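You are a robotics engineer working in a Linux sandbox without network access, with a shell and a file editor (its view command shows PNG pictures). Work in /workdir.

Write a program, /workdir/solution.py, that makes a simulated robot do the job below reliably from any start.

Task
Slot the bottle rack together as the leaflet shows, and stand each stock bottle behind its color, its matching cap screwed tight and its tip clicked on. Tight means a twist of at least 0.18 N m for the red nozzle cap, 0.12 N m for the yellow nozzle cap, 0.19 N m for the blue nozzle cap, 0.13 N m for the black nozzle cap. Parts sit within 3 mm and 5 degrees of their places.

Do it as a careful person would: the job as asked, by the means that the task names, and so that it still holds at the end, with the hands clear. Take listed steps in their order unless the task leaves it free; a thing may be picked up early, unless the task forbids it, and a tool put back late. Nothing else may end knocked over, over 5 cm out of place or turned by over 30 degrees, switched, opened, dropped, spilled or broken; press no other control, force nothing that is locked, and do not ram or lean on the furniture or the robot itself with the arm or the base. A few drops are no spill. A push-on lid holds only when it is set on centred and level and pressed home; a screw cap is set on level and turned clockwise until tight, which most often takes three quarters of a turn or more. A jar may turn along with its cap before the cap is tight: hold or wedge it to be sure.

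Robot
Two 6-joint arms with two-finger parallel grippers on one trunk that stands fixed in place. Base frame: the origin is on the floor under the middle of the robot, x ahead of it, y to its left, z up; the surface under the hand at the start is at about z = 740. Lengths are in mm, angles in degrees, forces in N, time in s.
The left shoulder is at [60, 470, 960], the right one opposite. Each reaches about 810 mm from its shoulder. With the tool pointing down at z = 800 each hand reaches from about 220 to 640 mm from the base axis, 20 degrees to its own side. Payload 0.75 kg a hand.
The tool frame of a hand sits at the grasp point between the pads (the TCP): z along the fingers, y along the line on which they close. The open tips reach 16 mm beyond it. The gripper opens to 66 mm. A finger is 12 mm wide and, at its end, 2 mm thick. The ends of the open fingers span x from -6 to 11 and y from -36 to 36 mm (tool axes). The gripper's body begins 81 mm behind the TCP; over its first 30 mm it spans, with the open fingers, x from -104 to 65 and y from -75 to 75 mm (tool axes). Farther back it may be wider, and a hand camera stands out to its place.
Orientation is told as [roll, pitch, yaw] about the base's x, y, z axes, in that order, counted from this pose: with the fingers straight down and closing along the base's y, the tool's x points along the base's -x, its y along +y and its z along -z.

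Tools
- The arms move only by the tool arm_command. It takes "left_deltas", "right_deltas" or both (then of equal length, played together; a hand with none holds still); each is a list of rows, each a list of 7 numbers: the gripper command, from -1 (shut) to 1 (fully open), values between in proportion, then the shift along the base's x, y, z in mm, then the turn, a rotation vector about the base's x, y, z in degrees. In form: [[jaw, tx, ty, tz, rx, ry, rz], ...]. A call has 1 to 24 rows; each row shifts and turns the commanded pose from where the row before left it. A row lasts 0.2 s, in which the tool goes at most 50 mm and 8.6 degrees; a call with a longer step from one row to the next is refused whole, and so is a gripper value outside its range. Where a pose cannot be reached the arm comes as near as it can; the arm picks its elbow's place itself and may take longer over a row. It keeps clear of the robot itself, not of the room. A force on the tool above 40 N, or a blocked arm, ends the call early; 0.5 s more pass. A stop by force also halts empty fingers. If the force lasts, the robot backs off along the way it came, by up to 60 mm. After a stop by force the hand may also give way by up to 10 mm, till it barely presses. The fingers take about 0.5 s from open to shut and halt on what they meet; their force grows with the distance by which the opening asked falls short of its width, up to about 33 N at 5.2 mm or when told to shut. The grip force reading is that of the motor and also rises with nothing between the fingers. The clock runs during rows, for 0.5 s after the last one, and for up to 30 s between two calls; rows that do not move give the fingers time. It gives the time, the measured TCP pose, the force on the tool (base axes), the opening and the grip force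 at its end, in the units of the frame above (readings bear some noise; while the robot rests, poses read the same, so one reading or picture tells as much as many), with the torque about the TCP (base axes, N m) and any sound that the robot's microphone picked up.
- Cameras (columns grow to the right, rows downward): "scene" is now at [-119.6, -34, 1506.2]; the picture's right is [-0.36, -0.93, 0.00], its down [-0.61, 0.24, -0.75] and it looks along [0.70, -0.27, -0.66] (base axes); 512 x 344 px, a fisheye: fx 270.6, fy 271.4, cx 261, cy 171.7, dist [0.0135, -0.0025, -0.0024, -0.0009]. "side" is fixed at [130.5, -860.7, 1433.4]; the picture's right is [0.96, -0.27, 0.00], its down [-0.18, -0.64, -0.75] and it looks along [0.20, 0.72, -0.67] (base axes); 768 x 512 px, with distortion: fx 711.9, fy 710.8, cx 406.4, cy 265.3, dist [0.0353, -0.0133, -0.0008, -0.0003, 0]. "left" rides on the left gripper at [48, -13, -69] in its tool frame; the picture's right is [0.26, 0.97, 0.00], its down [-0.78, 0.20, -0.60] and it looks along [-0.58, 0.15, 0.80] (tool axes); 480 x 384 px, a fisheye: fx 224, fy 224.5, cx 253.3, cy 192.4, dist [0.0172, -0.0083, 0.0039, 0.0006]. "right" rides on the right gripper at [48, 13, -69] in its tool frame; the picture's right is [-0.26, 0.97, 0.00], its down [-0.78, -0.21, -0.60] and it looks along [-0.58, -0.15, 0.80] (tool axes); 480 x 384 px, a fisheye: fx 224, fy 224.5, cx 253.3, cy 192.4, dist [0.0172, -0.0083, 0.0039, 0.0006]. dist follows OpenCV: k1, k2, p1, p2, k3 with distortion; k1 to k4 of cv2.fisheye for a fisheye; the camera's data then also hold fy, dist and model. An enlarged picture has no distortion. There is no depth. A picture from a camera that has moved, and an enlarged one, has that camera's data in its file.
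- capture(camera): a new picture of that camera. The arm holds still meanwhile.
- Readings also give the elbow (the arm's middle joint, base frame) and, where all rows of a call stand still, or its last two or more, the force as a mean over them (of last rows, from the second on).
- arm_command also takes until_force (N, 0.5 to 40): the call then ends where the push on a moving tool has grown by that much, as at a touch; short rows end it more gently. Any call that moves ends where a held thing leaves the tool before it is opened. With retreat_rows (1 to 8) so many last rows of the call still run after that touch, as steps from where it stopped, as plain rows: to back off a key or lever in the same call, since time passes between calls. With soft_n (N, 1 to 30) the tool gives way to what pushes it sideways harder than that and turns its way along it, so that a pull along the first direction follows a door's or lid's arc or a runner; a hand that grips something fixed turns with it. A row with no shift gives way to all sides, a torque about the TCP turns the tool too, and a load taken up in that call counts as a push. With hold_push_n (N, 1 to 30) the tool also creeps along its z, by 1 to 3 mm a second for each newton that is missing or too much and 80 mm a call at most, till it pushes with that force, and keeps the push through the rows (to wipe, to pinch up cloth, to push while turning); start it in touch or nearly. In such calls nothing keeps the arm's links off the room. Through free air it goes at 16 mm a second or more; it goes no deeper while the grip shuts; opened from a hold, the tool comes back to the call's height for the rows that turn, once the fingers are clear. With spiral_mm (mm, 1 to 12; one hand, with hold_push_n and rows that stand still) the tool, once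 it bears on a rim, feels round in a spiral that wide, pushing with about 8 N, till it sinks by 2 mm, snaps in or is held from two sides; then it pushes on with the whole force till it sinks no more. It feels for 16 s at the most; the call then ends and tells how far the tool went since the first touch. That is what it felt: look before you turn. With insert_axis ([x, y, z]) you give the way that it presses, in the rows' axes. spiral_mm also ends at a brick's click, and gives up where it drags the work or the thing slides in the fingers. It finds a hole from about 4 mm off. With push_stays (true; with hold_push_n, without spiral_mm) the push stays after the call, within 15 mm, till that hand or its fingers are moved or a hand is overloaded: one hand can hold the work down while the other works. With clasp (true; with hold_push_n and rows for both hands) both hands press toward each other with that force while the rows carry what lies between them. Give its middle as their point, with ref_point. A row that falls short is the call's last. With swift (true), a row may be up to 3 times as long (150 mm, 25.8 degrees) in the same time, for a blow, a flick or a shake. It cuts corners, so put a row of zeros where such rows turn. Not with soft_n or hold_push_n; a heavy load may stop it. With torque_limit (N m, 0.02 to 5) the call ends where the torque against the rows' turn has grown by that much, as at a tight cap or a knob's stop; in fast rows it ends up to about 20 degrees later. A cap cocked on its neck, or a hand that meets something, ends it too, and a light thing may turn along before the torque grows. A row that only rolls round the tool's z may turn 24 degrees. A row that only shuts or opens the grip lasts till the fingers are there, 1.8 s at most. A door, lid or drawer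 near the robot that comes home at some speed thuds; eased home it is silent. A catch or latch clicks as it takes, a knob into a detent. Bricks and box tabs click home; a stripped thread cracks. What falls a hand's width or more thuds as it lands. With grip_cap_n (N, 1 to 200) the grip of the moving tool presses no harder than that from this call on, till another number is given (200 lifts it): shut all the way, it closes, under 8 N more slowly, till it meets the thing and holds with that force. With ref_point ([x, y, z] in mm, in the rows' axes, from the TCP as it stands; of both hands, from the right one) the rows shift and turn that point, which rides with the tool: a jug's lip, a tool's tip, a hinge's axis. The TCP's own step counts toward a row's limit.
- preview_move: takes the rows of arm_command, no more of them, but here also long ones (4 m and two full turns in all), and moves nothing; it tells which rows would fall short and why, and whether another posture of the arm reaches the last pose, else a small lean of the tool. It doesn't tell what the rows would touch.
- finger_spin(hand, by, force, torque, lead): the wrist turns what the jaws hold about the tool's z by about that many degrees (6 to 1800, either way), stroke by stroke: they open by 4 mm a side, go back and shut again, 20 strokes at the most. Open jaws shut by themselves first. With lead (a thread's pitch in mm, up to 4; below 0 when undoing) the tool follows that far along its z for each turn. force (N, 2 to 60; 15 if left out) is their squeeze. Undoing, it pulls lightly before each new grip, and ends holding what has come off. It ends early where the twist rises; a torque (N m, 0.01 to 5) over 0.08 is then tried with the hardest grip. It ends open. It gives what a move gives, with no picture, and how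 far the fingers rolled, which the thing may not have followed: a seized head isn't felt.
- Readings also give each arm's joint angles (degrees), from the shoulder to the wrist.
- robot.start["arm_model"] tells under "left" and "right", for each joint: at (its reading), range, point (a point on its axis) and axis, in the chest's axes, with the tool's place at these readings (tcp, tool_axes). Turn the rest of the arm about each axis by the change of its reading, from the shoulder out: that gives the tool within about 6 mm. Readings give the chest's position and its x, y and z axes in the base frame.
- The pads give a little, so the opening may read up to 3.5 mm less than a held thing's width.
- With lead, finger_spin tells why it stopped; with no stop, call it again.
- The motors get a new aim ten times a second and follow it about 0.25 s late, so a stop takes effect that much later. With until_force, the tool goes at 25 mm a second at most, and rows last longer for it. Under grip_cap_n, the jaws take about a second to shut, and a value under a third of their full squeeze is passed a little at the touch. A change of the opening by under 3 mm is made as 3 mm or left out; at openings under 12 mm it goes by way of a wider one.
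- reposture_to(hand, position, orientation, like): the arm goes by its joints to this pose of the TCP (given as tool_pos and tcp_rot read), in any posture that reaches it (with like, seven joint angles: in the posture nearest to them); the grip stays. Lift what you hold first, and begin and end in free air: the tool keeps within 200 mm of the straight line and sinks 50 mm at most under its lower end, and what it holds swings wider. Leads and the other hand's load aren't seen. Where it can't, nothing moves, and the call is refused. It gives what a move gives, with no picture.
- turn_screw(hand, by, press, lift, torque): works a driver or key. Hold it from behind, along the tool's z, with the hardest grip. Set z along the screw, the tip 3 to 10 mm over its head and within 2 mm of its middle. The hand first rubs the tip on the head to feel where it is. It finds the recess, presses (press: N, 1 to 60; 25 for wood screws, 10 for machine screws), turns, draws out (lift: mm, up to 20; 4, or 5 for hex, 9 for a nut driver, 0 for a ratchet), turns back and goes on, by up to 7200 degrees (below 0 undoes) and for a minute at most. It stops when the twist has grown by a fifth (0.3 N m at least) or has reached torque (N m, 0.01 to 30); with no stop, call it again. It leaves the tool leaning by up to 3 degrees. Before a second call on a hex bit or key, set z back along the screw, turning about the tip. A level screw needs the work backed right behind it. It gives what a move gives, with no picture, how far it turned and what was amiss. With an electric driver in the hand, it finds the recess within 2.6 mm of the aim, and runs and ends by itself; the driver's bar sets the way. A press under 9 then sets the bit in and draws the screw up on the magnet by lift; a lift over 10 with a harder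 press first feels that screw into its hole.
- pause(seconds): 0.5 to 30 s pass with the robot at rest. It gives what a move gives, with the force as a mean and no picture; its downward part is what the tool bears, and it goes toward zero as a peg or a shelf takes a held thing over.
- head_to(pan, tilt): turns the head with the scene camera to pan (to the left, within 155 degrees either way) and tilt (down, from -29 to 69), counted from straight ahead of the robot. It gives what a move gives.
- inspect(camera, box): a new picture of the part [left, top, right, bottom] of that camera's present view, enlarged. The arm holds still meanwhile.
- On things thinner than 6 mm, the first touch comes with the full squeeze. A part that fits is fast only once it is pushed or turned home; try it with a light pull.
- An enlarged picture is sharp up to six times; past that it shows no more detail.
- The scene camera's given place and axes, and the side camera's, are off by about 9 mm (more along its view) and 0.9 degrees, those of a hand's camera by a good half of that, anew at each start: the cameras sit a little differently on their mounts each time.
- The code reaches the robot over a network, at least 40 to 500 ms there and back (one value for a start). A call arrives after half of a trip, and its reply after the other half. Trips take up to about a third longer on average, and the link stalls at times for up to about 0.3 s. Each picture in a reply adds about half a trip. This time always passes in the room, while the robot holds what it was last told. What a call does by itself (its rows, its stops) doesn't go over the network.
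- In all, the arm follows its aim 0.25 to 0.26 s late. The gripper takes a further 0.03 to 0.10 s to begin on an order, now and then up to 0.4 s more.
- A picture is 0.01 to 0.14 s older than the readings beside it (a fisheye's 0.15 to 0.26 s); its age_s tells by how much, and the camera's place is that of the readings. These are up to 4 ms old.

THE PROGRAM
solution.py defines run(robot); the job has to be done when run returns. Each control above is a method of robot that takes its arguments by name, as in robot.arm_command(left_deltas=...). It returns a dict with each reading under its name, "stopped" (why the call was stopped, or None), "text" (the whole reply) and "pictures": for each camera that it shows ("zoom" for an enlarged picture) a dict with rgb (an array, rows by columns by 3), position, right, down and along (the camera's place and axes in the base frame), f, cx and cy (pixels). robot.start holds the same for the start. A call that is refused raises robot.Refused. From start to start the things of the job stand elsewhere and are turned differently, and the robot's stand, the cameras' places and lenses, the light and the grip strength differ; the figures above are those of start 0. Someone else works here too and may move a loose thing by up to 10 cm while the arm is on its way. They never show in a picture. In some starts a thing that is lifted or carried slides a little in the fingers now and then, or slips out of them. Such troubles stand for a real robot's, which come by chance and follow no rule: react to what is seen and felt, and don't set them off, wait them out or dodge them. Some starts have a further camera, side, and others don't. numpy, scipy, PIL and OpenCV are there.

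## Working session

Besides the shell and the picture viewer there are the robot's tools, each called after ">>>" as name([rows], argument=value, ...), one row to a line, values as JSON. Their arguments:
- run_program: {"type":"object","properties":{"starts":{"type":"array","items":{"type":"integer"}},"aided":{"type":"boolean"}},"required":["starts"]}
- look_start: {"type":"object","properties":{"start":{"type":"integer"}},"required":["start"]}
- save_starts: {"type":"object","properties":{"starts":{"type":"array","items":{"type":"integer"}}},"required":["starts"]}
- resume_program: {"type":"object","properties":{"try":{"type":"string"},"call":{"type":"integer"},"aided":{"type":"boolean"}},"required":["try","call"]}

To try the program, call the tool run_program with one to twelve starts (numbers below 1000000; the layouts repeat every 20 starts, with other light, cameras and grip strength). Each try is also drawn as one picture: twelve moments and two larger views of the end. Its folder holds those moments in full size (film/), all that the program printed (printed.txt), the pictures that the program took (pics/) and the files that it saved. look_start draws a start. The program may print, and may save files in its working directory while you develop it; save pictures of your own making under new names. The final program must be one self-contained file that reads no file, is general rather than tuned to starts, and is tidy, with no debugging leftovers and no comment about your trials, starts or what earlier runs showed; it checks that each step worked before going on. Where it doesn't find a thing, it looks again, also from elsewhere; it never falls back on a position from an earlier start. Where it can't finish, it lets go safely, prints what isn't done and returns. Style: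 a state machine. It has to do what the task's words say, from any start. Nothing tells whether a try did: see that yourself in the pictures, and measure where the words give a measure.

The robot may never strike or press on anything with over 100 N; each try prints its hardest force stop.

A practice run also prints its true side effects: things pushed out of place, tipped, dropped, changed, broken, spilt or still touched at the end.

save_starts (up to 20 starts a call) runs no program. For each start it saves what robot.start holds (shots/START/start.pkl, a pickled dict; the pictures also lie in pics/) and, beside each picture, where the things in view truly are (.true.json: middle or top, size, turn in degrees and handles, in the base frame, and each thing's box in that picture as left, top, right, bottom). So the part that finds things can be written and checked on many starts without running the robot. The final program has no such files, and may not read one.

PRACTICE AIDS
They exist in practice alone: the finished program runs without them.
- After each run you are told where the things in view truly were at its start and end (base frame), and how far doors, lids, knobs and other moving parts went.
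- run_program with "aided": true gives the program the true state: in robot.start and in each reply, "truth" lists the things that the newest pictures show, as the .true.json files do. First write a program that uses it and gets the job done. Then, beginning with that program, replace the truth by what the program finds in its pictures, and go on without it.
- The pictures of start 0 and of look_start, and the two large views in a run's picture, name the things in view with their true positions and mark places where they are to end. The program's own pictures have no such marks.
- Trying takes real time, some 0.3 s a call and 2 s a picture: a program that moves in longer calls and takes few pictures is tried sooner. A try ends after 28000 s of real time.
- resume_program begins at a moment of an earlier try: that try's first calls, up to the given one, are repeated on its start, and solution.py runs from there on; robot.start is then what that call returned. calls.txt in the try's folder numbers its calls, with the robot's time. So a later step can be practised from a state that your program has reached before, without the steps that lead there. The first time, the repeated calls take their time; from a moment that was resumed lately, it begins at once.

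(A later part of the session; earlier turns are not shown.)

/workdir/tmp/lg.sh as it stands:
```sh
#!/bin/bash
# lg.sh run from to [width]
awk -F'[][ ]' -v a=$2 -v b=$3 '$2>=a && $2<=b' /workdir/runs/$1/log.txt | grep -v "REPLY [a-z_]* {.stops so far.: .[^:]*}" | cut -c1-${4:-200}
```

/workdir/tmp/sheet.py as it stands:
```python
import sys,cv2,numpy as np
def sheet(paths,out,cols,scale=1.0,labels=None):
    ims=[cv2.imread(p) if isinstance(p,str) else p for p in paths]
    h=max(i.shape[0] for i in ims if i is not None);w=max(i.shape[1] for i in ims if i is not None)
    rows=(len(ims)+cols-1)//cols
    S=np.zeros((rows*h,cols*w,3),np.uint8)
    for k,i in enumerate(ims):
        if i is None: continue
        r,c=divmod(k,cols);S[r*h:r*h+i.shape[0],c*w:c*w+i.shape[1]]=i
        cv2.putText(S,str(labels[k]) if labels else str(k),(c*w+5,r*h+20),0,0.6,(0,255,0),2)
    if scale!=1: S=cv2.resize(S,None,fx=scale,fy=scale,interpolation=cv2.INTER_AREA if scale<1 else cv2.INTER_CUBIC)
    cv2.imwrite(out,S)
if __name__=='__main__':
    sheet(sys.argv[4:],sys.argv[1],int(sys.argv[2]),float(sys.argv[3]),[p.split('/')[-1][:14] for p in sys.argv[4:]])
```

>>> run_program(starts=[182,183,184,185,188,189,191,193,194,196,198,199], aided=true)

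```text
start 182: the program ran to its end; ended at 1805 s after 1126 calls; force stops 0; side effects: none; picture: runs/029_start182/film.png
truly, at the start (base frame, mm): bottle rack base middle [442.0, 158.0, 771.0], turned -20.0 degrees; labeled front rail middle [498.0, 564.0, 773.0], turned 5.0 degrees; slotted divider middle [429.0, 488.0, 774.0], turned -85.0 degrees; slotted divider middle [434.0, 433.0, 774.0], turned -85.0 degrees; slotted divider middle [439.0, 378.0, 774.0], turned -85.0 degrees; slotted divider middle [581.0, 476.0, 774.0], turned -85.0 degrees; slotted divider middle [586.0, 421.0, 774.0], turned -85.0 degrees; red stock bottle middle [599.0, -124.0, 801.0], turned -84.0 degrees; yellow stock bottle middle [514.0, -133.0, 801.0], turned -84.0 degrees; blue stock bottle middle [610.0, -223.0, 801.0], turned -84.0 degrees; black stock bottle middle [525.0, -232.0, 801.0], turned -84.0 degrees; red nozzle cap middle [422.0, -163.0, 765.0], turned -84.0 degrees; red nozzle tip middle [353.0, -306.0, 754.0], turned -78.0 degrees; yellow nozzle cap middle [435.0, -283.0, 765.0], turned -84.0 degrees; yellow nozzle tip middle [349.0, -232.0, 757.0], turned -84.0 degrees; blue nozzle cap middle [416.0, -104.0, 765.0], turned -84.0 degrees
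truly, at the end (base frame, mm): bottle rack base middle [396.0, 49.0, 771.0], turned -143.0 degrees; labeled front rail middle [379.0, 72.0, 777.0], turned -143.0 degrees; slotted divider middle [396.0, 49.0, 775.0], turned -143.0 degrees; slotted divider middle [442.0, 83.0, 775.0], turned -143.0 degrees; slotted divider middle [488.0, 117.0, 775.0], turned -143.0 degrees; slotted divider middle [350.0, 15.0, 775.0], turned -143.0 degrees; slotted divider middle [305.0, -19.0, 775.0], turned -143.0 degrees; red stock bottle middle [466.0, 102.0, 805.0], turned 151.0 degrees; yellow stock bottle middle [420.0, 67.0, 805.0], turned 179.0 degrees; blue stock bottle middle [374.0, 32.0, 805.0], turned 178.0 degrees; black stock bottle middle [328.0, -2.0, 805.0], turned -92.0 degrees; red nozzle cap middle [466.0, 102.0, 864.0], turned 136.0 degrees; red nozzle tip middle [466.0, 102.0, 875.0], turned -115.0 degrees; yellow nozzle cap middle [420.0, 67.0, 864.0], turned -115.0 degrees; yellow nozzle tip middle [420.0, 67.0, 875.0], turned 62.0 degrees; blue nozzle cap middle [374.0, 32.0, 864.0], turned 65.0 degrees
Trouble: the divider's notch does not catch the wall
Trouble: the blue bottle is not where it was
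The rack is together and filled.

start 183: the program ran to its end; ended at 1334 s after 876 calls; force stops 0; side effects: none; picture: runs/029_start183/film.png
truly, at the start (base frame, mm): bottle rack base middle [333.0, 15.0, 771.0], turned -142.0 degrees; labeled front rail middle [381.0, 473.0, 773.0], turned -5.0 degrees; slotted divider middle [300.0, 410.0, 774.0], turned -95.0 degrees; slotted divider middle [295.0, 355.0, 774.0], turned -95.0 degrees; slotted divider middle [290.0, 300.0, 774.0], turned -95.0 degrees; slotted divider middle [447.0, 371.0, 774.0], turned -95.0 degrees; slotted divider middle [442.0, 316.0, 774.0], turned -95.0 degrees; red stock bottle middle [515.0, -280.0, 801.0], turned -95.0 degrees; yellow stock bottle middle [431.0, -272.0, 801.0], turned -95.0 degrees; blue stock bottle middle [506.0, -380.0, 801.0], turned -95.0 degrees; black stock bottle middle [421.0, -372.0, 801.0], turned -95.0 degrees; red nozzle cap middle [334.0, -283.0, 765.0], turned -95.0 degrees; red nozzle tip middle [242.0, -408.0, 754.0], turned -166.0 degrees; yellow nozzle cap middle [323.0, -403.0, 765.0], turned -95.0 degrees; yellow nozzle tip middle [249.0, -335.0, 757.0], turned -95.0 degrees; blue nozzle cap middle [340.0, -223.0, 765.0], turned -95.0 degrees
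truly, at the end (base frame, mm): bottle rack base middle [339.0, 14.0, 771.0], turned -152.0 degrees; labeled front rail middle [326.0, 39.0, 777.0], turned -152.0 degrees; slotted divider middle [239.0, -40.0, 775.0], turned -152.0 degrees; slotted divider middle [339.0, 14.0, 775.0], turned -152.0 degrees; slotted divider middle [390.0, 41.0, 775.0], turned -152.0 degrees; slotted divider middle [289.0, -13.0, 776.0], turned -152.0 degrees; slotted divider middle [440.0, 68.0, 775.0], turned -152.0 degrees; red stock bottle middle [416.0, 55.0, 805.0], turned 40.0 degrees; yellow stock bottle middle [366.0, 26.0, 805.0], turned 163.0 degrees; blue stock bottle middle [314.0, 1.0, 805.0], turned -179.0 degrees; black stock bottle middle [265.0, -24.0, 805.0], turned -89.0 degrees; red nozzle cap middle [416.0, 55.0, 864.0], turned -77.0 degrees; red nozzle tip middle [245.0, -415.0, 754.0], turned -174.0 degrees; yellow nozzle cap middle [366.0, 26.0, 864.0], turned -48.0 degrees; yellow nozzle tip middle [250.0, -343.0, 757.0], turned -93.0 degrees; blue nozzle cap middle [314.0, 1.0, 864.0], turned 73.0 degrees
Trouble: the fingers did not close on the red tip
Trouble: the red tip can't be taken as it lies
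Trouble: the fingers did not close on the red tip
Trouble: the red tip can't be taken as it lies
Trouble: the fingers did not close on the red tip
Trouble: the red tip can't be taken as it lies
Trouble: the fingers did not close on the red tip
Trouble: the red tip can't be taken as it lies
Not done: click the red tip on; click the yellow tip on; click the blue tip on; click the black tip on

start 184: the program ran to its end; ended at 830 s after 559 calls; force stops 0; side effects: rack front is still touched; picture: runs/029_start184/film.png
truly, at the start (base frame, mm): bottle rack base middle [518.0, 90.0, 771.0], turned 152.0 degrees; labeled front rail middle [578.0, 542.0, 773.0], turned 3.0 degrees; slotted divider middle [507.0, 467.0, 774.0], turned -87.0 degrees; slotted divider middle [511.0, 412.0, 774.0], turned -87.0 degrees; slotted divider middle [514.0, 357.0, 774.0], turned -87.0 degrees; slotted divider middle [658.0, 451.0, 774.0], turned -87.0 degrees; slotted divider middle [662.0, 396.0, 774.0], turned -87.0 degrees; red stock bottle middle [668.0, -185.0, 801.0], turned -90.0 degrees; yellow stock bottle middle [583.0, -185.0, 801.0], turned -90.0 degrees; blue stock bottle middle [668.0, -285.0, 801.0], turned -90.0 degrees; black stock bottle middle [584.0, -269.0, 801.0], turned -130.0 degrees; red nozzle cap middle [488.0, -205.0, 765.0], turned -90.0 degrees; red nozzle tip middle [408.0, -325.0, 757.0], turned -90.0 degrees; yellow nozzle cap middle [495.0, -313.0, 765.0], turned 100.0 degrees; yellow nozzle tip middle [408.0, -265.0, 757.0], turned -90.0 degrees; blue nozzle cap middle [488.0, -145.0, 765.0], turned -90.0 degrees
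truly, at the end (base frame, mm): bottle rack base middle [459.0, 90.0, 771.0], turned -130.0 degrees; labeled front rail middle [433.0, 100.0, 939.0], turned -130.0 degrees; slotted divider middle [459.0, 90.0, 775.0], turned -130.0 degrees; slotted divider middle [496.0, 134.0, 775.0], turned -130.0 degrees; slotted divider middle [532.0, 177.0, 775.0], turned -130.0 degrees; slotted divider middle [422.0, 46.0, 775.0], turned -130.0 degrees; slotted divider middle [386.0, 3.0, 775.0], turned -130.0 degrees; red stock bottle middle [668.0, -185.0, 801.0], turned -90.0 degrees; yellow stock bottle middle [583.0, -185.0, 801.0], turned -90.0 degrees; blue stock bottle middle [668.0, -285.0, 801.0], turned -90.0 degrees; black stock bottle middle [584.0, -269.0, 801.0], turned -130.0 degrees; red nozzle cap middle [488.0, -205.0, 765.0], turned -90.0 degrees; red nozzle tip middle [408.0, -325.0, 757.0], turned -90.0 degrees; yellow nozzle cap middle [495.0, -313.0, 765.0], turned 100.0 degrees; yellow nozzle tip middle [408.0, -265.0, 757.0], turned -90.0 degrees; blue nozzle cap middle [488.0, -145.0, 765.0], turned -90.0 degrees
Trouble: the rail's notches do not catch the dividers
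Trouble: the rail's notches do not catch the dividers
Trouble: the rail's notches do not catch the dividers
Trouble: there is no place to put the rail down
Trouble: there is no place to put the rail down
Trouble: there is no place to put the rail down
Trouble: there is no place to put the rail down
Trouble: there is no place to put the rail down
Not done: slot in the rail; stand the red bottle in the rack; stand the yellow bottle in the rack; stand the blue bottle in the rack; stand the black bottle in the rack; set the red cap on; set the yellow cap on; set the blue cap on; set the black cap on; screw the red cap tight; screw the yellow cap tight; screw the blue cap tight; screw the black cap tight; click the red tip on; click the yellow tip on; click the blue tip on; click the black tip on
Trouble: there is no place to put the rail down

start 185: the program ran to its end; ended at 2282 s after 1239 calls; force stops 1, the hardest at 40 N; side effects: none; picture: runs/029_start185/film.png
truly, at the start (base frame, mm): bottle rack base middle [472.0, 172.0, 771.0], turned 50.0 degrees; labeled front rail middle [487.0, 568.0, 773.0], turned 2.0 degrees; slotted divider middle [414.0, 495.0, 774.0], turned -88.0 degrees; slotted divider middle [416.0, 440.0, 774.0], turned -88.0 degrees; slotted divider middle [418.0, 386.0, 774.0], turned -88.0 degrees; slotted divider middle [565.0, 475.0, 774.0], turned -88.0 degrees; slotted divider middle [567.0, 421.0, 774.0], turned -88.0 degrees; red stock bottle middle [619.0, -123.0, 801.0], turned -11.0 degrees; yellow stock bottle middle [520.0, -109.0, 801.0], turned -92.0 degrees; blue stock bottle middle [602.0, -211.0, 801.0], turned -92.0 degrees; black stock bottle middle [517.0, -208.0, 801.0], turned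 -92.0 degrees; red nozzle cap middle [425.0, -125.0, 765.0], turned -92.0 degrees; red nozzle tip middle [341.0, -242.0, 757.0], turned -92.0 degrees; yellow nozzle cap middle [421.0, -245.0, 765.0], turned -92.0 degrees; yellow nozzle tip middle [323.0, -193.0, 754.0], turned 80.0 degrees; blue nozzle cap middle [427.0, -65.0, 765.0], turned -92.0 degrees
truly, at the end (base frame, mm): bottle rack base middle [412.0, 165.0, 771.0], turned 152.0 degrees; labeled front rail middle [426.0, 191.0, 777.0], turned 152.0 degrees; slotted divider middle [412.0, 166.0, 775.0], turned 152.0 degrees; slotted divider middle [463.0, 139.0, 775.0], turned 152.0 degrees; slotted divider middle [513.0, 112.0, 775.0], turned 152.0 degrees; slotted divider middle [362.0, 192.0, 775.0], turned 152.0 degrees; slotted divider middle [312.0, 219.0, 775.0], turned 152.0 degrees; red stock bottle middle [488.0, 126.0, 805.0], turned -124.0 degrees; yellow stock bottle middle [436.0, 154.0, 805.0], turned 175.0 degrees; blue stock bottle middle [388.0, 179.0, 805.0], turned 178.0 degrees; black stock bottle middle [336.0, 205.0, 805.0], turned -103.0 degrees; red nozzle cap middle [488.0, 126.0, 864.0], turned 4.0 degrees; red nozzle tip middle [488.0, 126.0, 875.0], turned -50.0 degrees; yellow nozzle cap middle [436.0, 154.0, 864.0], turned -100.0 degrees; yellow nozzle tip middle [436.0, 154.0, 875.0], turned -131.0 degrees; blue nozzle cap middle [388.0, 179.0, 864.0], turned 25.0 degrees
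Trouble: the rail does not sit in its place
Trouble: the left arm was stopped: stopped in row 7 (left hand): the force on the tool passed its limit at 40 N (the readings are from after the stop); the commanded pose is now the measured one
The rack is together and filled.

start 188: the program ran to its end; ended at 519 s after 291 calls; force stops 0; side effects: none; picture: runs/029_start188/film.png
truly, at the start (base frame, mm): bottle rack base middle [518.0, 30.0, 771.0], turned -115.0 degrees; labeled front rail middle [468.0, 425.0, 773.0], turned 5.0 degrees; slotted divider middle [400.0, 348.0, 774.0], turned -85.0 degrees; slotted divider middle [405.0, 294.0, 774.0], turned -85.0 degrees; slotted divider middle [410.0, 239.0, 774.0], turned -85.0 degrees; slotted divider middle [551.0, 338.0, 774.0], turned -85.0 degrees; slotted divider middle [557.0, 283.0, 774.0], turned -85.0 degrees; red stock bottle middle [609.0, -252.0, 801.0], turned -84.0 degrees; yellow stock bottle middle [525.0, -260.0, 801.0], turned -84.0 degrees; blue stock bottle middle [619.0, -351.0, 801.0], turned -84.0 degrees; black stock bottle middle [524.0, -342.0, 801.0], turned -160.0 degrees; red nozzle cap middle [432.0, -289.0, 765.0], turned -84.0 degrees; red nozzle tip middle [364.0, -416.0, 757.0], turned -84.0 degrees; yellow nozzle cap middle [444.0, -409.0, 765.0], turned -84.0 degrees; yellow nozzle tip middle [358.0, -357.0, 757.0], turned -84.0 degrees; blue nozzle cap middle [440.0, -211.0, 765.0], turned 101.0 degrees
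truly, at the end (base frame, mm): bottle rack base middle [403.0, 44.0, 771.0], turned -143.0 degrees; labeled front rail middle [468.0, 425.0, 773.0], turned 5.0 degrees; slotted divider middle [403.0, 44.0, 775.0], turned -143.0 degrees; slotted divider middle [448.0, 79.0, 775.0], turned -143.0 degrees; slotted divider middle [410.0, 239.0, 774.0], turned -85.0 degrees; slotted divider middle [358.0, 9.0, 775.0], turned -143.0 degrees; slotted divider middle [494.0, 113.0, 775.0], turned -143.0 degrees; red stock bottle middle [609.0, -252.0, 801.0], turned -84.0 degrees; yellow stock bottle middle [525.0, -260.0, 801.0], turned -84.0 degrees; blue stock bottle middle [619.0, -351.0, 801.0], turned -84.0 degrees; black stock bottle middle [524.0, -342.0, 801.0], turned -160.0 degrees; red nozzle cap middle [432.0, -289.0, 765.0], turned -84.0 degrees; red nozzle tip middle [364.0, -416.0, 757.0], turned -84.0 degrees; yellow nozzle cap middle [444.0, -409.0, 765.0], turned -84.0 degrees; yellow nozzle tip middle [358.0, -357.0, 757.0], turned -84.0 degrees; blue nozzle cap middle [440.0, -211.0, 765.0], turned 101.0 degrees
The divider is nowhere to be found.
Not done: slot in divider 5; slot in the rail; stand the red bottle in the rack; stand the yellow bottle in the rack; stand the blue bottle in the rack; stand the black bottle in the rack; set the red cap on; set the yellow cap on; set the blue cap on; set the black cap on; screw the red cap tight; screw the yellow cap tight; screw the blue cap tight; screw the black cap tight; click the red tip on; click the yellow tip on; click the blue tip on; click the black tip on

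start 189: the program ran to its end; ended at 1893 s after 1129 calls; force stops 0; side effects: none; picture: runs/029_start189/film.png
truly, at the start (base frame, mm): bottle rack base middle [381.0, 169.0, 771.0], turned 145.0 degrees; labeled front rail middle [387.0, 586.0, 773.0], turned 6.0 degrees; slotted divider middle [320.0, 508.0, 774.0], turned -84.0 degrees; slotted divider middle [326.0, 454.0, 774.0], turned -84.0 degrees; slotted divider middle [332.0, 399.0, 774.0], turned -84.0 degrees; slotted divider middle [472.0, 499.0, 774.0], turned -84.0 degrees; slotted divider middle [478.0, 445.0, 774.0], turned -84.0 degrees; red stock bottle middle [508.0, -93.0, 801.0], turned -93.0 degrees; yellow stock bottle middle [423.0, -88.0, 801.0], turned -93.0 degrees; blue stock bottle middle [488.0, -205.0, 801.0], turned -57.0 degrees; black stock bottle middle [418.0, -188.0, 801.0], turned -93.0 degrees; red nozzle cap middle [327.0, -104.0, 765.0], turned -93.0 degrees; red nozzle tip middle [242.0, -220.0, 757.0], turned -93.0 degrees; yellow nozzle cap middle [322.0, -224.0, 765.0], turned -93.0 degrees; yellow nozzle tip middle [245.0, -160.0, 757.0], turned -93.0 degrees; blue nozzle cap middle [330.0, -44.0, 765.0], turned -93.0 degrees
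truly, at the end (base frame, mm): bottle rack base middle [347.0, 94.0, 771.0], turned -178.0 degrees; labeled front rail middle [347.0, 123.0, 777.0], turned -178.0 degrees; slotted divider middle [290.0, 92.0, 775.0], turned -178.0 degrees; slotted divider middle [347.0, 94.0, 775.0], turned -178.0 degrees; slotted divider middle [461.0, 98.0, 775.0], turned -178.0 degrees; slotted divider middle [233.0, 90.0, 775.0], turned -178.0 degrees; slotted divider middle [404.0, 96.0, 775.0], turned -178.0 degrees; red stock bottle middle [432.0, 98.0, 805.0], turned 89.0 degrees; yellow stock bottle middle [376.0, 96.0, 805.0], turned -103.0 degrees; blue stock bottle middle [319.0, 95.0, 805.0], turned -161.0 degrees; black stock bottle middle [262.0, 92.0, 805.0], turned 134.0 degrees; red nozzle cap middle [432.0, 98.0, 864.0], turned 64.0 degrees; red nozzle tip middle [432.0, 98.0, 875.0], turned 136.0 degrees; yellow nozzle cap middle [376.0, 96.0, 864.0], turned -60.0 degrees; yellow nozzle tip middle [376.0, 96.0, 875.0], turned 119.0 degrees; blue nozzle cap middle [319.0, 95.0, 864.0], turned 61.0 degrees
Trouble: the divider does not enter its slot
Trouble: the divider does not enter its slot
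The rack is together and filled.

start 191: the program ran to its end; ended at 2010 s after 1169 calls; force stops 0; side effects: none; picture: runs/029_start191/film.png
truly, at the start (base frame, mm): bottle rack base middle [434.0, 42.0, 771.0], turned 132.0 degrees; labeled front rail middle [361.0, 494.0, 773.0], turned 5.0 degrees; slotted divider middle [292.0, 419.0, 774.0], turned -85.0 degrees; slotted divider middle [296.0, 364.0, 774.0], turned -85.0 degrees; slotted divider middle [301.0, 309.0, 774.0], turned -85.0 degrees; slotted divider middle [443.0, 406.0, 774.0], turned -85.0 degrees; slotted divider middle [448.0, 351.0, 774.0], turned -85.0 degrees; red stock bottle middle [509.0, -197.0, 801.0], turned -84.0 degrees; yellow stock bottle middle [424.0, -206.0, 801.0], turned -84.0 degrees; blue stock bottle middle [520.0, -296.0, 801.0], turned -84.0 degrees; black stock bottle middle [435.0, -306.0, 801.0], turned -84.0 degrees; red nozzle cap middle [323.0, -245.0, 765.0], turned -140.0 degrees; red nozzle tip middle [266.0, -365.0, 757.0], turned -84.0 degrees; yellow nozzle cap middle [345.0, -356.0, 765.0], turned -84.0 degrees; yellow nozzle tip middle [259.0, -305.0, 757.0], turned -84.0 degrees; blue nozzle cap middle [325.0, -177.0, 765.0], turned -84.0 degrees
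truly, at the end (base frame, mm): bottle rack base middle [360.0, 97.0, 771.0], turned 178.0 degrees; labeled front rail middle [361.0, 126.0, 777.0], turned 178.0 degrees; slotted divider middle [303.0, 100.0, 775.0], turned 178.0 degrees; slotted divider middle [360.0, 98.0, 775.0], turned 178.0 degrees; slotted divider middle [417.0, 96.0, 775.0], turned 178.0 degrees; slotted divider middle [246.0, 102.0, 775.0], turned 178.0 degrees; slotted divider middle [474.0, 94.0, 775.0], turned 178.0 degrees; red stock bottle middle [446.0, 94.0, 805.0], turned 154.0 degrees; yellow stock bottle middle [387.0, 97.0, 805.0], turned 80.0 degrees; blue stock bottle middle [331.0, 98.0, 805.0], turned 28.0 degrees; black stock bottle middle [275.0, 101.0, 805.0], turned -111.0 degrees; red nozzle cap middle [446.0, 94.0, 864.0], turned -112.0 degrees; red nozzle tip middle [446.0, 94.0, 875.0], turned -175.0 degrees; yellow nozzle cap middle [387.0, 97.0, 864.0], turned 35.0 degrees; yellow nozzle tip middle [387.0, 97.0, 875.0], turned 73.0 degrees; blue nozzle cap middle [331.0, 98.0, 864.0], turned -129.0 degrees
Trouble: the rail does not sit in its place
The rack is together and filled.

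start 193: the program ran to its end; ended at 1422 s after 976 calls; force stops 0; side effects: none; picture: runs/029_start193/film.png
truly, at the start (base frame, mm): bottle rack base middle [344.0, -10.0, 771.0], turned 37.0 degrees; labeled front rail middle [375.0, 411.0, 773.0], turned -2.0 degrees; slotted divider middle [298.0, 344.0, 774.0], turned -92.0 degrees; slotted divider middle [296.0, 289.0, 774.0], turned -92.0 degrees; slotted divider middle [294.0, 234.0, 774.0], turned -92.0 degrees; slotted divider middle [447.0, 314.0, 774.0], turned -92.0 degrees; slotted divider middle [445.0, 259.0, 774.0], turned -92.0 degrees; red stock bottle middle [510.0, -235.0, 801.0], turned -88.0 degrees; yellow stock bottle middle [425.0, -239.0, 801.0], turned -88.0 degrees; blue stock bottle middle [514.0, -335.0, 801.0], turned -88.0 degrees; black stock bottle middle [429.0, -339.0, 801.0], turned -88.0 degrees; red nozzle cap middle [331.0, -262.0, 765.0], turned -88.0 degrees; red nozzle tip middle [255.0, -385.0, 757.0], turned -88.0 degrees; yellow nozzle cap middle [335.0, -382.0, 765.0], turned -88.0 degrees; yellow nozzle tip middle [253.0, -325.0, 757.0], turned -88.0 degrees; blue nozzle cap middle [329.0, -202.0, 765.0], turned -88.0 degrees
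truly, at the end (base frame, mm): bottle rack base middle [375.0, 109.0, 771.0], turned 173.0 degrees; labeled front rail middle [379.0, 138.0, 777.0], turned 173.0 degrees; slotted divider middle [319.0, 116.0, 775.0], turned 173.0 degrees; slotted divider middle [376.0, 109.0, 775.0], turned 173.0 degrees; slotted divider middle [432.0, 102.0, 775.0], turned 173.0 degrees; slotted divider middle [262.0, 124.0, 775.0], turned 173.0 degrees; slotted divider middle [489.0, 95.0, 775.0], turned 172.0 degrees; red stock bottle middle [459.0, 98.0, 805.0], turned -91.0 degrees; yellow stock bottle middle [406.0, 104.0, 805.0], turned -24.0 degrees; blue stock bottle middle [349.0, 111.0, 805.0], turned 30.0 degrees; black stock bottle middle [290.0, 118.0, 805.0], turned -10.0 degrees; red nozzle cap middle [459.0, 98.0, 864.0], turned -75.0 degrees; red nozzle tip middle [452.0, -2.0, 746.0], turned -10.0 degrees; yellow nozzle cap middle [406.0, 104.0, 864.0], turned -25.0 degrees; yellow nozzle tip middle [253.0, -325.0, 757.0], turned -88.0 degrees; blue nozzle cap middle [349.0, 111.0, 864.0], turned -72.0 degrees
Trouble: the divider's notch does not catch the wall
Trouble: the divider does not enter its slot
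Trouble: the red tip does not click on
The red tip has slipped from the fingers.
Trouble: the red tip can't be taken as it lies
Trouble: the red tip can't be taken as it lies
Trouble: the red tip can't be taken as it lies
Trouble: the red tip can't be taken as it lies
Trouble: the red tip can't be taken as it lies
Trouble: the red tip can't be taken as it lies
Trouble: the red tip can't be taken as it lies
Not done: click the red tip on; click the yellow tip on; click the blue tip on; click the black tip on

start 194: the program ran to its end; ended at 588 s after 346 calls; force stops 0; side effects: none; picture: runs/029_start194/film.png
truly, at the start (base frame, mm): bottle rack base middle [371.0, 277.0, 771.0], turned 3.0 degrees; labeled front rail middle [412.0, 617.0, 773.0], turned -7.0 degrees; slotted divider middle [329.0, 557.0, 774.0], turned -97.0 degrees; slotted divider middle [322.0, 503.0, 774.0], turned -97.0 degrees; slotted divider middle [315.0, 448.0, 774.0], turned -97.0 degrees; slotted divider middle [474.0, 513.0, 774.0], turned -97.0 degrees; slotted divider middle [467.0, 459.0, 774.0], turned -97.0 degrees; red stock bottle middle [507.0, -96.0, 801.0], turned -85.0 degrees; yellow stock bottle middle [422.0, -103.0, 801.0], turned -85.0 degrees; blue stock bottle middle [508.0, -190.0, 801.0], turned 143.0 degrees; black stock bottle middle [431.0, -203.0, 801.0], turned -85.0 degrees; red nozzle cap middle [329.0, -132.0, 765.0], turned -85.0 degrees; red nozzle tip middle [260.0, -258.0, 757.0], turned -85.0 degrees; yellow nozzle cap middle [340.0, -251.0, 765.0], turned -85.0 degrees; yellow nozzle tip middle [255.0, -198.0, 757.0], turned -85.0 degrees; blue nozzle cap middle [324.0, -72.0, 765.0], turned -85.0 degrees
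truly, at the end (base frame, mm): bottle rack base middle [370.0, 120.0, 771.0], turned 173.0 degrees; labeled front rail middle [412.0, 617.0, 773.0], turned -7.0 degrees; slotted divider middle [329.0, 557.0, 774.0], turned -97.0 degrees; slotted divider middle [322.0, 503.0, 774.0], turned -97.0 degrees; slotted divider middle [315.0, 448.0, 774.0], turned -97.0 degrees; slotted divider middle [474.0, 513.0, 774.0], turned -97.0 degrees; slotted divider middle [483.0, 107.0, 775.0], turned 173.0 degrees; red stock bottle middle [507.0, -96.0, 801.0], turned -85.0 degrees; yellow stock bottle middle [422.0, -103.0, 801.0], turned -85.0 degrees; blue stock bottle middle [508.0, -190.0, 801.0], turned 143.0 degrees; black stock bottle middle [431.0, -203.0, 801.0], turned -85.0 degrees; red nozzle cap middle [329.0, -132.0, 765.0], turned -85.0 degrees; red nozzle tip middle [260.0, -258.0, 757.0], turned -85.0 degrees; yellow nozzle cap middle [340.0, -251.0, 765.0], turned -85.0 degrees; yellow nozzle tip middle [255.0, -198.0, 757.0], turned -85.0 degrees; blue nozzle cap middle [324.0, -72.0, 765.0], turned -85.0 degrees
Trouble: the divider does not sit in its place
Trouble: the divider does not sit in its place
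Trouble: the divider does not sit in its place
Trouble: the divider does not sit in its place
Trouble: the divider does not sit in its place
Trouble: the divider does not sit in its place
Not done: slot in divider 1; slot in divider 2; slot in divider 3; slot in divider 4; slot in divider 5; slot in the rail; stand the red bottle in the rack; stand the yellow bottle in the rack; stand the blue bottle in the rack; stand the black bottle in the rack; set the red cap on; set the yellow cap on; set the blue cap on; set the black cap on; screw the red cap tight; screw the yellow cap tight; screw the blue cap tight; screw the black cap tight; click the red tip on; click the yellow tip on; click the blue tip on; click the black tip on

start 196: the program ran to its end; ended at 1606 s after 1156 calls; force stops 0; side effects: none; picture: runs/029_start196/film.png
truly, at the start (base frame, mm): bottle rack base middle [425.0, 158.0, 771.0], turned -141.0 degrees; labeled front rail middle [421.0, 511.0, 773.0], turned 0.0 degrees; slotted divider middle [345.0, 441.0, 774.0], turned -90.0 degrees; slotted divider middle [345.0, 386.0, 774.0], turned -90.0 degrees; slotted divider middle [345.0, 331.0, 774.0], turned -90.0 degrees; slotted divider middle [495.0, 415.0, 774.0], turned -90.0 degrees; slotted divider middle [495.0, 360.0, 774.0], turned -90.0 degrees; red stock bottle middle [564.0, -109.0, 801.0], turned -85.0 degrees; yellow stock bottle middle [480.0, -116.0, 801.0], turned -85.0 degrees; blue stock bottle middle [587.0, -193.0, 801.0], turned -146.0 degrees; black stock bottle middle [487.0, -215.0, 801.0], turned -85.0 degrees; red nozzle cap middle [386.0, -143.0, 765.0], turned -85.0 degrees; red nozzle tip middle [331.0, -244.0, 754.0],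 turned 40.0 degrees; yellow nozzle cap middle [400.0, -253.0, 765.0], turned -169.0 degrees; yellow nozzle tip middle [311.0, -209.0, 757.0], turned -85.0 degrees; blue nozzle cap middle [373.0, -71.0, 765.0], turned -61.0 degrees
truly, at the end (base frame, mm): bottle rack base middle [364.0, 123.0, 771.0], turned 172.0 degrees; labeled front rail middle [368.0, 152.0, 777.0], turned 172.0 degrees; slotted divider middle [307.0, 131.0, 775.0], turned 173.0 degrees; slotted divider middle [364.0, 123.0, 775.0], turned 172.0 degrees; slotted divider middle [420.0, 116.0, 775.0], turned 172.0 degrees; slotted divider middle [251.0, 138.0, 775.0], turned 172.0 degrees; slotted divider middle [477.0, 108.0, 775.0], turned 172.0 degrees; red stock bottle middle [449.0, 111.0, 805.0], turned -172.0 degrees; yellow stock bottle middle [393.0, 120.0, 805.0], turned -129.0 degrees; blue stock bottle middle [337.0, 127.0, 805.0], turned 154.0 degrees; black stock bottle middle [278.0, 136.0, 805.0], turned 4.0 degrees; red nozzle cap middle [449.0, 111.0, 864.0], turned -76.0 degrees; red nozzle tip middle [449.0, 111.0, 875.0], turned -87.0 degrees; yellow nozzle cap middle [393.0, 120.0, 864.0], turned 151.0 degrees; yellow nozzle tip middle [393.0, 120.0, 875.0], turned 131.0 degrees; blue nozzle cap middle [337.0, 127.0, 864.0], turned 174.0 degrees
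The rack is together and filled.

start 198: the program ran to its end; ended at 1644 s after 1138 calls; force stops 0; side effects: none; picture: runs/029_start198/film.png
truly, at the start (base frame, mm): bottle rack base middle [470.0, 64.0, 771.0], turned 82.0 degrees; labeled front rail middle [451.0, 461.0, 773.0], turned 2.0 degrees; slotted divider middle [378.0, 389.0, 774.0], turned -88.0 degrees; slotted divider middle [380.0, 334.0, 774.0], turned -88.0 degrees; slotted divider middle [382.0, 279.0, 774.0], turned -88.0 degrees; slotted divider middle [529.0, 369.0, 774.0], turned -88.0 degrees; slotted divider middle [531.0, 314.0, 774.0], turned -88.0 degrees; red stock bottle middle [559.0, -209.0, 801.0], turned -84.0 degrees; yellow stock bottle middle [474.0, -218.0, 801.0], turned -84.0 degrees; blue stock bottle middle [569.0, -309.0, 801.0], turned -84.0 degrees; black stock bottle middle [484.0, -317.0, 801.0], turned -84.0 degrees; red nozzle cap middle [382.0, -247.0, 765.0], turned -84.0 degrees; red nozzle tip middle [323.0, -384.0, 754.0], turned -135.0 degrees; yellow nozzle cap middle [393.0, -367.0, 765.0], turned -84.0 degrees; yellow nozzle tip middle [308.0, -315.0, 757.0], turned -84.0 degrees; blue nozzle cap middle [386.0, -192.0, 765.0], turned -54.0 degrees
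truly, at the end (base frame, mm): bottle rack base middle [372.0, 119.0, 771.0], turned 172.0 degrees; labeled front rail middle [376.0, 148.0, 777.0], turned 172.0 degrees; slotted divider middle [316.0, 128.0, 775.0], turned 172.0 degrees; slotted divider middle [372.0, 120.0, 775.0], turned 171.0 degrees; slotted divider middle [485.0, 103.0, 775.0], turned 171.0 degrees; slotted divider middle [259.0, 136.0, 775.0], turned 172.0 degrees; slotted divider middle [428.0, 111.0, 775.0], turned 171.0 degrees; red stock bottle middle [457.0, 108.0, 805.0], turned -122.0 degrees; yellow stock bottle middle [401.0, 114.0, 805.0], turned -11.0 degrees; blue stock bottle middle [344.0, 122.0, 805.0], turned -104.0 degrees; black stock bottle middle [288.0, 132.0, 805.0], turned 6.0 degrees; red nozzle cap middle [457.0, 108.0, 864.0], turned -135.0 degrees; red nozzle tip middle [457.0, 108.0, 875.0], turned -63.0 degrees; yellow nozzle cap middle [401.0, 114.0, 864.0], turned 52.0 degrees; yellow nozzle tip middle [401.0, 114.0, 875.0], turned 73.0 degrees; blue nozzle cap middle [344.0, 122.0, 864.0], turned -86.0 degrees
Trouble: the fingers did not close on the red tip
The rack is together and filled.

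start 199: the program ran to its end; ended at 966 s after 600 calls; force stops 0; side effects: none; picture: runs/029_start199/film.png
truly, at the start (base frame, mm): bottle rack base middle [478.0, 159.0, 771.0], turned -73.0 degrees; labeled front rail middle [428.0, 566.0, 773.0], turned 5.0 degrees; slotted divider middle [360.0, 489.0, 774.0], turned -85.0 degrees; slotted divider middle [365.0, 434.0, 774.0], turned -85.0 degrees; slotted divider middle [370.0, 380.0, 774.0], turned -85.0 degrees; slotted divider middle [511.0, 478.0, 774.0], turned -85.0 degrees; slotted divider middle [516.0, 424.0, 774.0], turned -85.0 degrees; red stock bottle middle [543.0, -165.0, 801.0], turned -91.0 degrees; yellow stock bottle middle [458.0, -164.0, 801.0], turned -91.0 degrees; blue stock bottle middle [541.0, -265.0, 801.0], turned -91.0 degrees; black stock bottle middle [456.0, -264.0, 801.0], turned -91.0 degrees; red nozzle cap middle [368.0, -165.0, 765.0], turned 59.0 degrees; red nozzle tip middle [281.0, -301.0, 757.0], turned -91.0 degrees; yellow nozzle cap middle [361.0, -302.0, 765.0], turned -91.0 degrees; yellow nozzle tip middle [291.0, -235.0, 754.0], turned 87.0 degrees; blue nozzle cap middle [374.0, -105.0, 765.0], turned 33.0 degrees
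truly, at the end (base frame, mm): bottle rack base middle [364.0, 125.0, 771.0], turned 174.0 degrees; labeled front rail middle [367.0, 153.0, 777.0], turned 173.0 degrees; slotted divider middle [307.0, 132.0, 775.0], turned 173.0 degrees; slotted divider middle [364.0, 125.0, 775.0], turned 173.0 degrees; slotted divider middle [477.0, 112.0, 775.0], turned 173.0 degrees; slotted divider middle [251.0, 138.0, 775.0], turned 173.0 degrees; slotted divider middle [420.0, 119.0, 775.0], turned 173.0 degrees; red stock bottle middle [543.0, -165.0, 801.0], turned -91.0 degrees; yellow stock bottle middle [458.0, -164.0, 801.0], turned -91.0 degrees; blue stock bottle middle [541.0, -265.0, 801.0], turned -91.0 degrees; black stock bottle middle [456.0, -264.0, 801.0], turned -91.0 degrees; red nozzle cap middle [368.0, -165.0, 765.0], turned 59.0 degrees; red nozzle tip middle [281.0, -301.0, 757.0], turned -91.0 degrees; yellow nozzle cap middle [361.0, -302.0, 765.0], turned -91.0 degrees; yellow nozzle tip middle [291.0, -235.0, 754.0], turned 87.0 degrees; blue nozzle cap middle [374.0, -105.0, 765.0], turned 33.0 degrees
Trouble: the rail does not sit in its place
Trouble: the rail does not sit in its place
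Trouble: the rail does not sit in its place
Trouble: the rail does not sit in its place
Trouble: the rail does not sit in its place
Trouble: the rail does not sit in its place
Trouble: the rail does not sit in its place
Trouble: the rail does not sit in its place
Not done: slot in the rail; stand the red bottle in the rack; stand the yellow bottle in the rack; stand the blue bottle in the rack; stand the black bottle in the rack; set the red cap on; set the yellow cap on; set the blue cap on; set the black cap on; screw the red cap tight; screw the yellow cap tight; screw the blue cap tight; screw the black cap tight; click the red tip on; click the yellow tip on; click the blue tip on; click the black tip on
```

```bash
cd /workdir && for r in 194 199 185 191; do echo "== $r"; grep -B1 -E "\] check (rail|div)" runs/029_start$r/log.txt | grep -v '^--' | paste - - | awk '{print}' | sed 's/look //' | cut -c1-210 | tail -$([ $r = 194 -o $r = 199 ] && echo 4 || echo 2); done; echo; grep -E "spot divider|STATE" runs/029_start188/log.txt | grep -A12 "FIND" | cut -c1-200 | head -24;  grep -E "spot divider" runs/029_start188/log.txt | head -1 | cut -c1-300
```

```text
== 194
[191 341]   base 0.95/476 [ 0.5 -0.5  0.1  0.   0.1  0. ] | divider 0.85/53 [ 0.6 -1.   4.1  1.   0.4  0.6] [283]	[191 341] check divider [-0.1  0.5  4.3] 1.0
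[233 403]   base 0.86/457 [ 1.  -0.4 -0.1 -0.   0.1 -0.1] | divider 0.96/49 [ 1.1 -0.9  4.6  0.4  0.7  0.1] [236]	[233 403] check divider [-0.1  0.3  4.9] 0.7
[281 485]   base 0.93/446 [ 0.3  0.9  0.1  0.   0.  -0.1] | divider 0.96/49 [0.2 0.2 2.9 1.1 0.1 0.7] [265]	[281 485] check divider [-0.   0.5  2.9] 1.1
[342 576]   base 0.94/448 [ 0.   0.2 -0.1  0.1  0.1  0. ] | divider 0.92/48 [ 0.  -0.2  3.3  1.2  0.3  0.7] [266]	[342 576] check divider [-0.   0.5  3.6] 1.1
== 199
[480 784]   base 0.88/390 [-0.2 -0.1 -0.6  0.   0.2  0. ] | rail 0.94/214 [-0.6 -0.3  2.6 -0.1  1.6  0.1] [304]	[480 784] check rail [0.4 0.2 3.2] 1.4
[521 844]   base 0.88/392 [-0.2 -0.3 -0.2 -0.   0.4 -0.2] | rail 0.92/211 [-0.3 -0.5  2.9  0.   1.6  0.1] [298]	[521 844] check rail [0.3 0.2 3.2] 1.2
[558 899]   base 0.88/382 [-0.2 -0.2 -0.4 -0.   0.5  0.1] | rail 0.93/213 [-0.4 -0.4  2.9 -0.   1.6  0.2] [297]	[558 899] check rail [0.3 0.2 3.3] 1.1
[596 955]   base 0.88/381 [-0.2 -0.1 -0.1 -0.   0.4 -0.1] | rail 0.94/212 [-0.2 -0.8  3.3 -0.1  1.5  0. ] [296]	[596 955] check rail [0.1 0.7 3.4] 1.1
== 185
[326 634]   base 0.83/264 [-0.1 -0.  -0.7  0.  -0.1  0.3] | rail 0.96/235 [-0.3 -0.1  2.3  0.7  1.3  0.4] [246]	[326 634] check rail [0.  0.2 3. ] 1.6
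[364 693]   base 0.85/318 [ 0.4 -0.3 -1.   0.1 -0.   0.2] | rail 0.95/184 [-0.2 -0.3  1.3  0.2  0.6  0.1] [243]	[364 693] check rail [0.4 0.3 2.2] 0.7
== 191
[312 532]   base 0.86/381 [ 0.4  0.7  0.8 -0.  -0.5  0.2] | rail 0.94/134 [ 0.2  1.   4.7 -0.6 -0.4  0.1] [249]	[312 532] check rail [-0.1 -0.3  3.9] 0.7
[393 660]   base 0.86/360 [ 0.5 -0.7  0.6 -0.3  0.3 -0.4] | rail 0.89/142 [ 0.4 -1.1  0.3 -0.2 -0.3 -0.4] [235]	[393 660] check rail [ 0.3  0.4 -0.1] 0.6

[250 425] STATE FIND slot in divider 5 
[252 427] spot divider []
[254 431] spot divider []
[256 437] spot divider []
[266 446] spot divider [(0.44, [416.0, 239.0, 748.0], 1)]
[268 461] spot divider [(0.4, [399.0, 235.0, 748.0], 1)]
[270 464] spot divider []
[273 475] spot divider []
[275 479] spot divider []
[278 489] spot divider [(0.53, [415.0, 239.0, 748.0], 1)]
[280 492] spot divider []
[283 501] spot divider []
[285 504] spot divider []
[10 8] spot divider [(0.51, [574.0, 295.0, 748.0], 1), (0.51, [416.0, 362.0, 748.0], 1), (0.45, [421.0, 307.0, 748.0], 1), (0.45, [570.0, 351.0, 748.0], 1), (0.4, [420.0, 250.0, 748.0], 1)]
```

```bash
cd /workdir && tmp/lg.sh 029_start194 322 346 160 | grep -v BIAS; tmp/lg.sh 029_start199 582 600 160| grep -v BIAS; python tmp/sheet.py tmp/s.png 2 0.75 runs/029_start194/o0342.jpg runs/029_start199/o0596.jpg
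```

```text
[322 546]   go 33.3 al-0.9 pi-3.0 [-3.6  1.1 32.9  0.2 -3.   0.3] [-11.1, 9.7, 0.7]
[323 548]   go 36.3 al-6.0 pi-9.0 [-7.   0.2 37.1  0.3 -8.9 -0.3] [11.4, -9.5, -3.0]
[324 548]   look base 0.95/495 [ 0.3 -0.2 -0.4  0.1  0.1 -0.1] | HELD 0.98/47 [ 0.7 -0.3 -0.1 -0.1  0.1 -0.4] [301]
[325 550]   go 30.3 al-6.0 pi-9.0 [-7.2 -0.  30.4  0.1 -8.9 -0.1] [-8.5, 6.9, 0.9]
[326 552]   go 24.8 al-6.0 pi-9.0 [-6.6  0.1 29.2  0.1 -9.  -0.3] [-0.5, 2.1, 6.6]
[327 557]   sway 31.2 25.2 [ 0.8  0.7 25.4 -0.2 -9.  -0.1] [-6.0, 5.6, 1.6]
[328 559]   go 19.4 al0.4 pi-2.0 [ 0.8  0.5 18.9 -0.2 -2.  -0. ] [-10.1, 8.0, 1.1]
[329 560]   go 17.9 [ 0.5  0.7 17.4 -0.  -0.1  0. ] [-11.4, 9.9, 0.5]
[330 560]   look base 0.92/445 [ 0.8 -0.2 -0.2  0.   0.1 -0.2] | HELD 1.00/43 [ 0.6 -0.2  0.1 -0.2  0.1 -0.2] [257]
[331 562]   go 10.9 al0.0 pi0.0 ya0.0 [ 0.3 -0.  10.  -0.2  0.1 -0. ] [1.6, -0.6, 2.2]
[332 564]   go 4.0 al0.1 pi0.0 ya0.0 [-0.  -0.4  4.6  0.1 -0.   0. ] [2.5, -1.7, 3.5]
[333 566]   go -1.4 al-0.0 pi0.0 ya0.0 [ 0.3 -0.8  1.9 -0.  -0.  -0.1] [-3.8, 4.1, 6.9]
[334 567]   go -3.5 al0.2 pi0.0 ya0.0 [ 0.4 -0.8  1.9 -0.  -0.  -0.1] [-7.1, 6.1, 9.5]
[335 568]   go -3.5 al0.2 pi2.0 ya2.0 [-0.   0.4  1.8 -0.2  1.8  1.7] [-14.2, 13.3, 8.5]
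[336 569]   go -3.5 al-0.0 pi-2.0 ya-2.0 [ 2.4 -0.3  2.3  0.4 -2.1 -1.8] [11.1, -10.3, -0.2]
[337 571]   go -3.5 al1.2 pi0.0 ya0.0 [ 1.4  0.4  1.9  0.2 -0.3  0. ] [-12.7, 11.9, 5.1]
[341 576] STATE CHECK slot in divider 1 
[342 576]   look base 0.94/448 [ 0.   0.2 -0.1  0.1  0.1  0. ] | divider 0.92/48 [ 0.  -0.2  3.3  1.2  0.3  0.7] [266]
[342 576] check divider [-0.   0.5  3.6] 1.1
[342 576] STATE RECOVER slot in divider 1 the divider does not sit in its place
[345 582] STATE CHOOSE  
[345 582] STATE FINISH slot in divider 1 
[346 588] END
[582 936]   go 18.5 al5.0 pi-5.0 [ 1.  -0.6 20.2  0.1 -4.6  0. ] [10.2, -7.3, -4.2]
[583 938]   go 18.5 al8.0 pi-5.0 [ 3.3 -0.3 21.5  0.3 -4.5  0. ] [9.4, -6.8, -2.3]
[584 940]   go 13.0 al3.0 pi-3.0 [ 2.5 -0.  17.7  0.  -3.3  0.2] [3.1, -0.2, 12.5]
[585 942]   go 13.0 al3.0 pi-1.0 [ 1.9 -0.6 13.8  0.3 -0.9  0.2] [9.6, -6.7, -3.8]
[586 943]   go 16.5 al2.0 [ 1.3  0.4 16.9  0.2  0.1  0.3] [8.4, -6.4, -3.9]
[587 945]   go 13.4 al2.0 [ 1.5  0.2 13.9  0.2  0.1  0.3] [-0.7, 0.5, 3.3]
[588 946]   go 12.9 [ 1.3  0.3 12.6  0.1 -0.   0. ] [-6.2, 5.6, 0.4]
[589 946]   look base 0.85/230 [-0.1  0.2 -0.2 -0.2  0.2 -0. ] | HELD 0.86/114 [-1.6 -0.1  2.3  0.1 -2.4 -0.2] [156]
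[590 948]   go 5.8 al0.1 ac0.0 [0.6 0.4 4.6 0.1 0.2 0.1] [-8.6, 6.3, 0.5]
[591 950]   go -1.4 al0.3 ac0.0 [-0.2  0.5  0.7 -0.   0.2  0.1] [0.5, -1.1, 9.2]
[595 955] STATE CHECK slot in the rail 
[596 955]   look base 0.88/381 [-0.2 -0.1 -0.1 -0.   0.4 -0.1] | rail 0.94/212 [-0.2 -0.8  3.3 -0.1  1.5  0. ] [296]
[596 955] check rail [0.1 0.7 3.4] 1.1
[596 955] STATE RECOVER slot in the rail the rail does not sit in its place
[599 961] STATE CHOOSE  
[599 961] STATE FINISH slot in the rail 
[600 966] END
```

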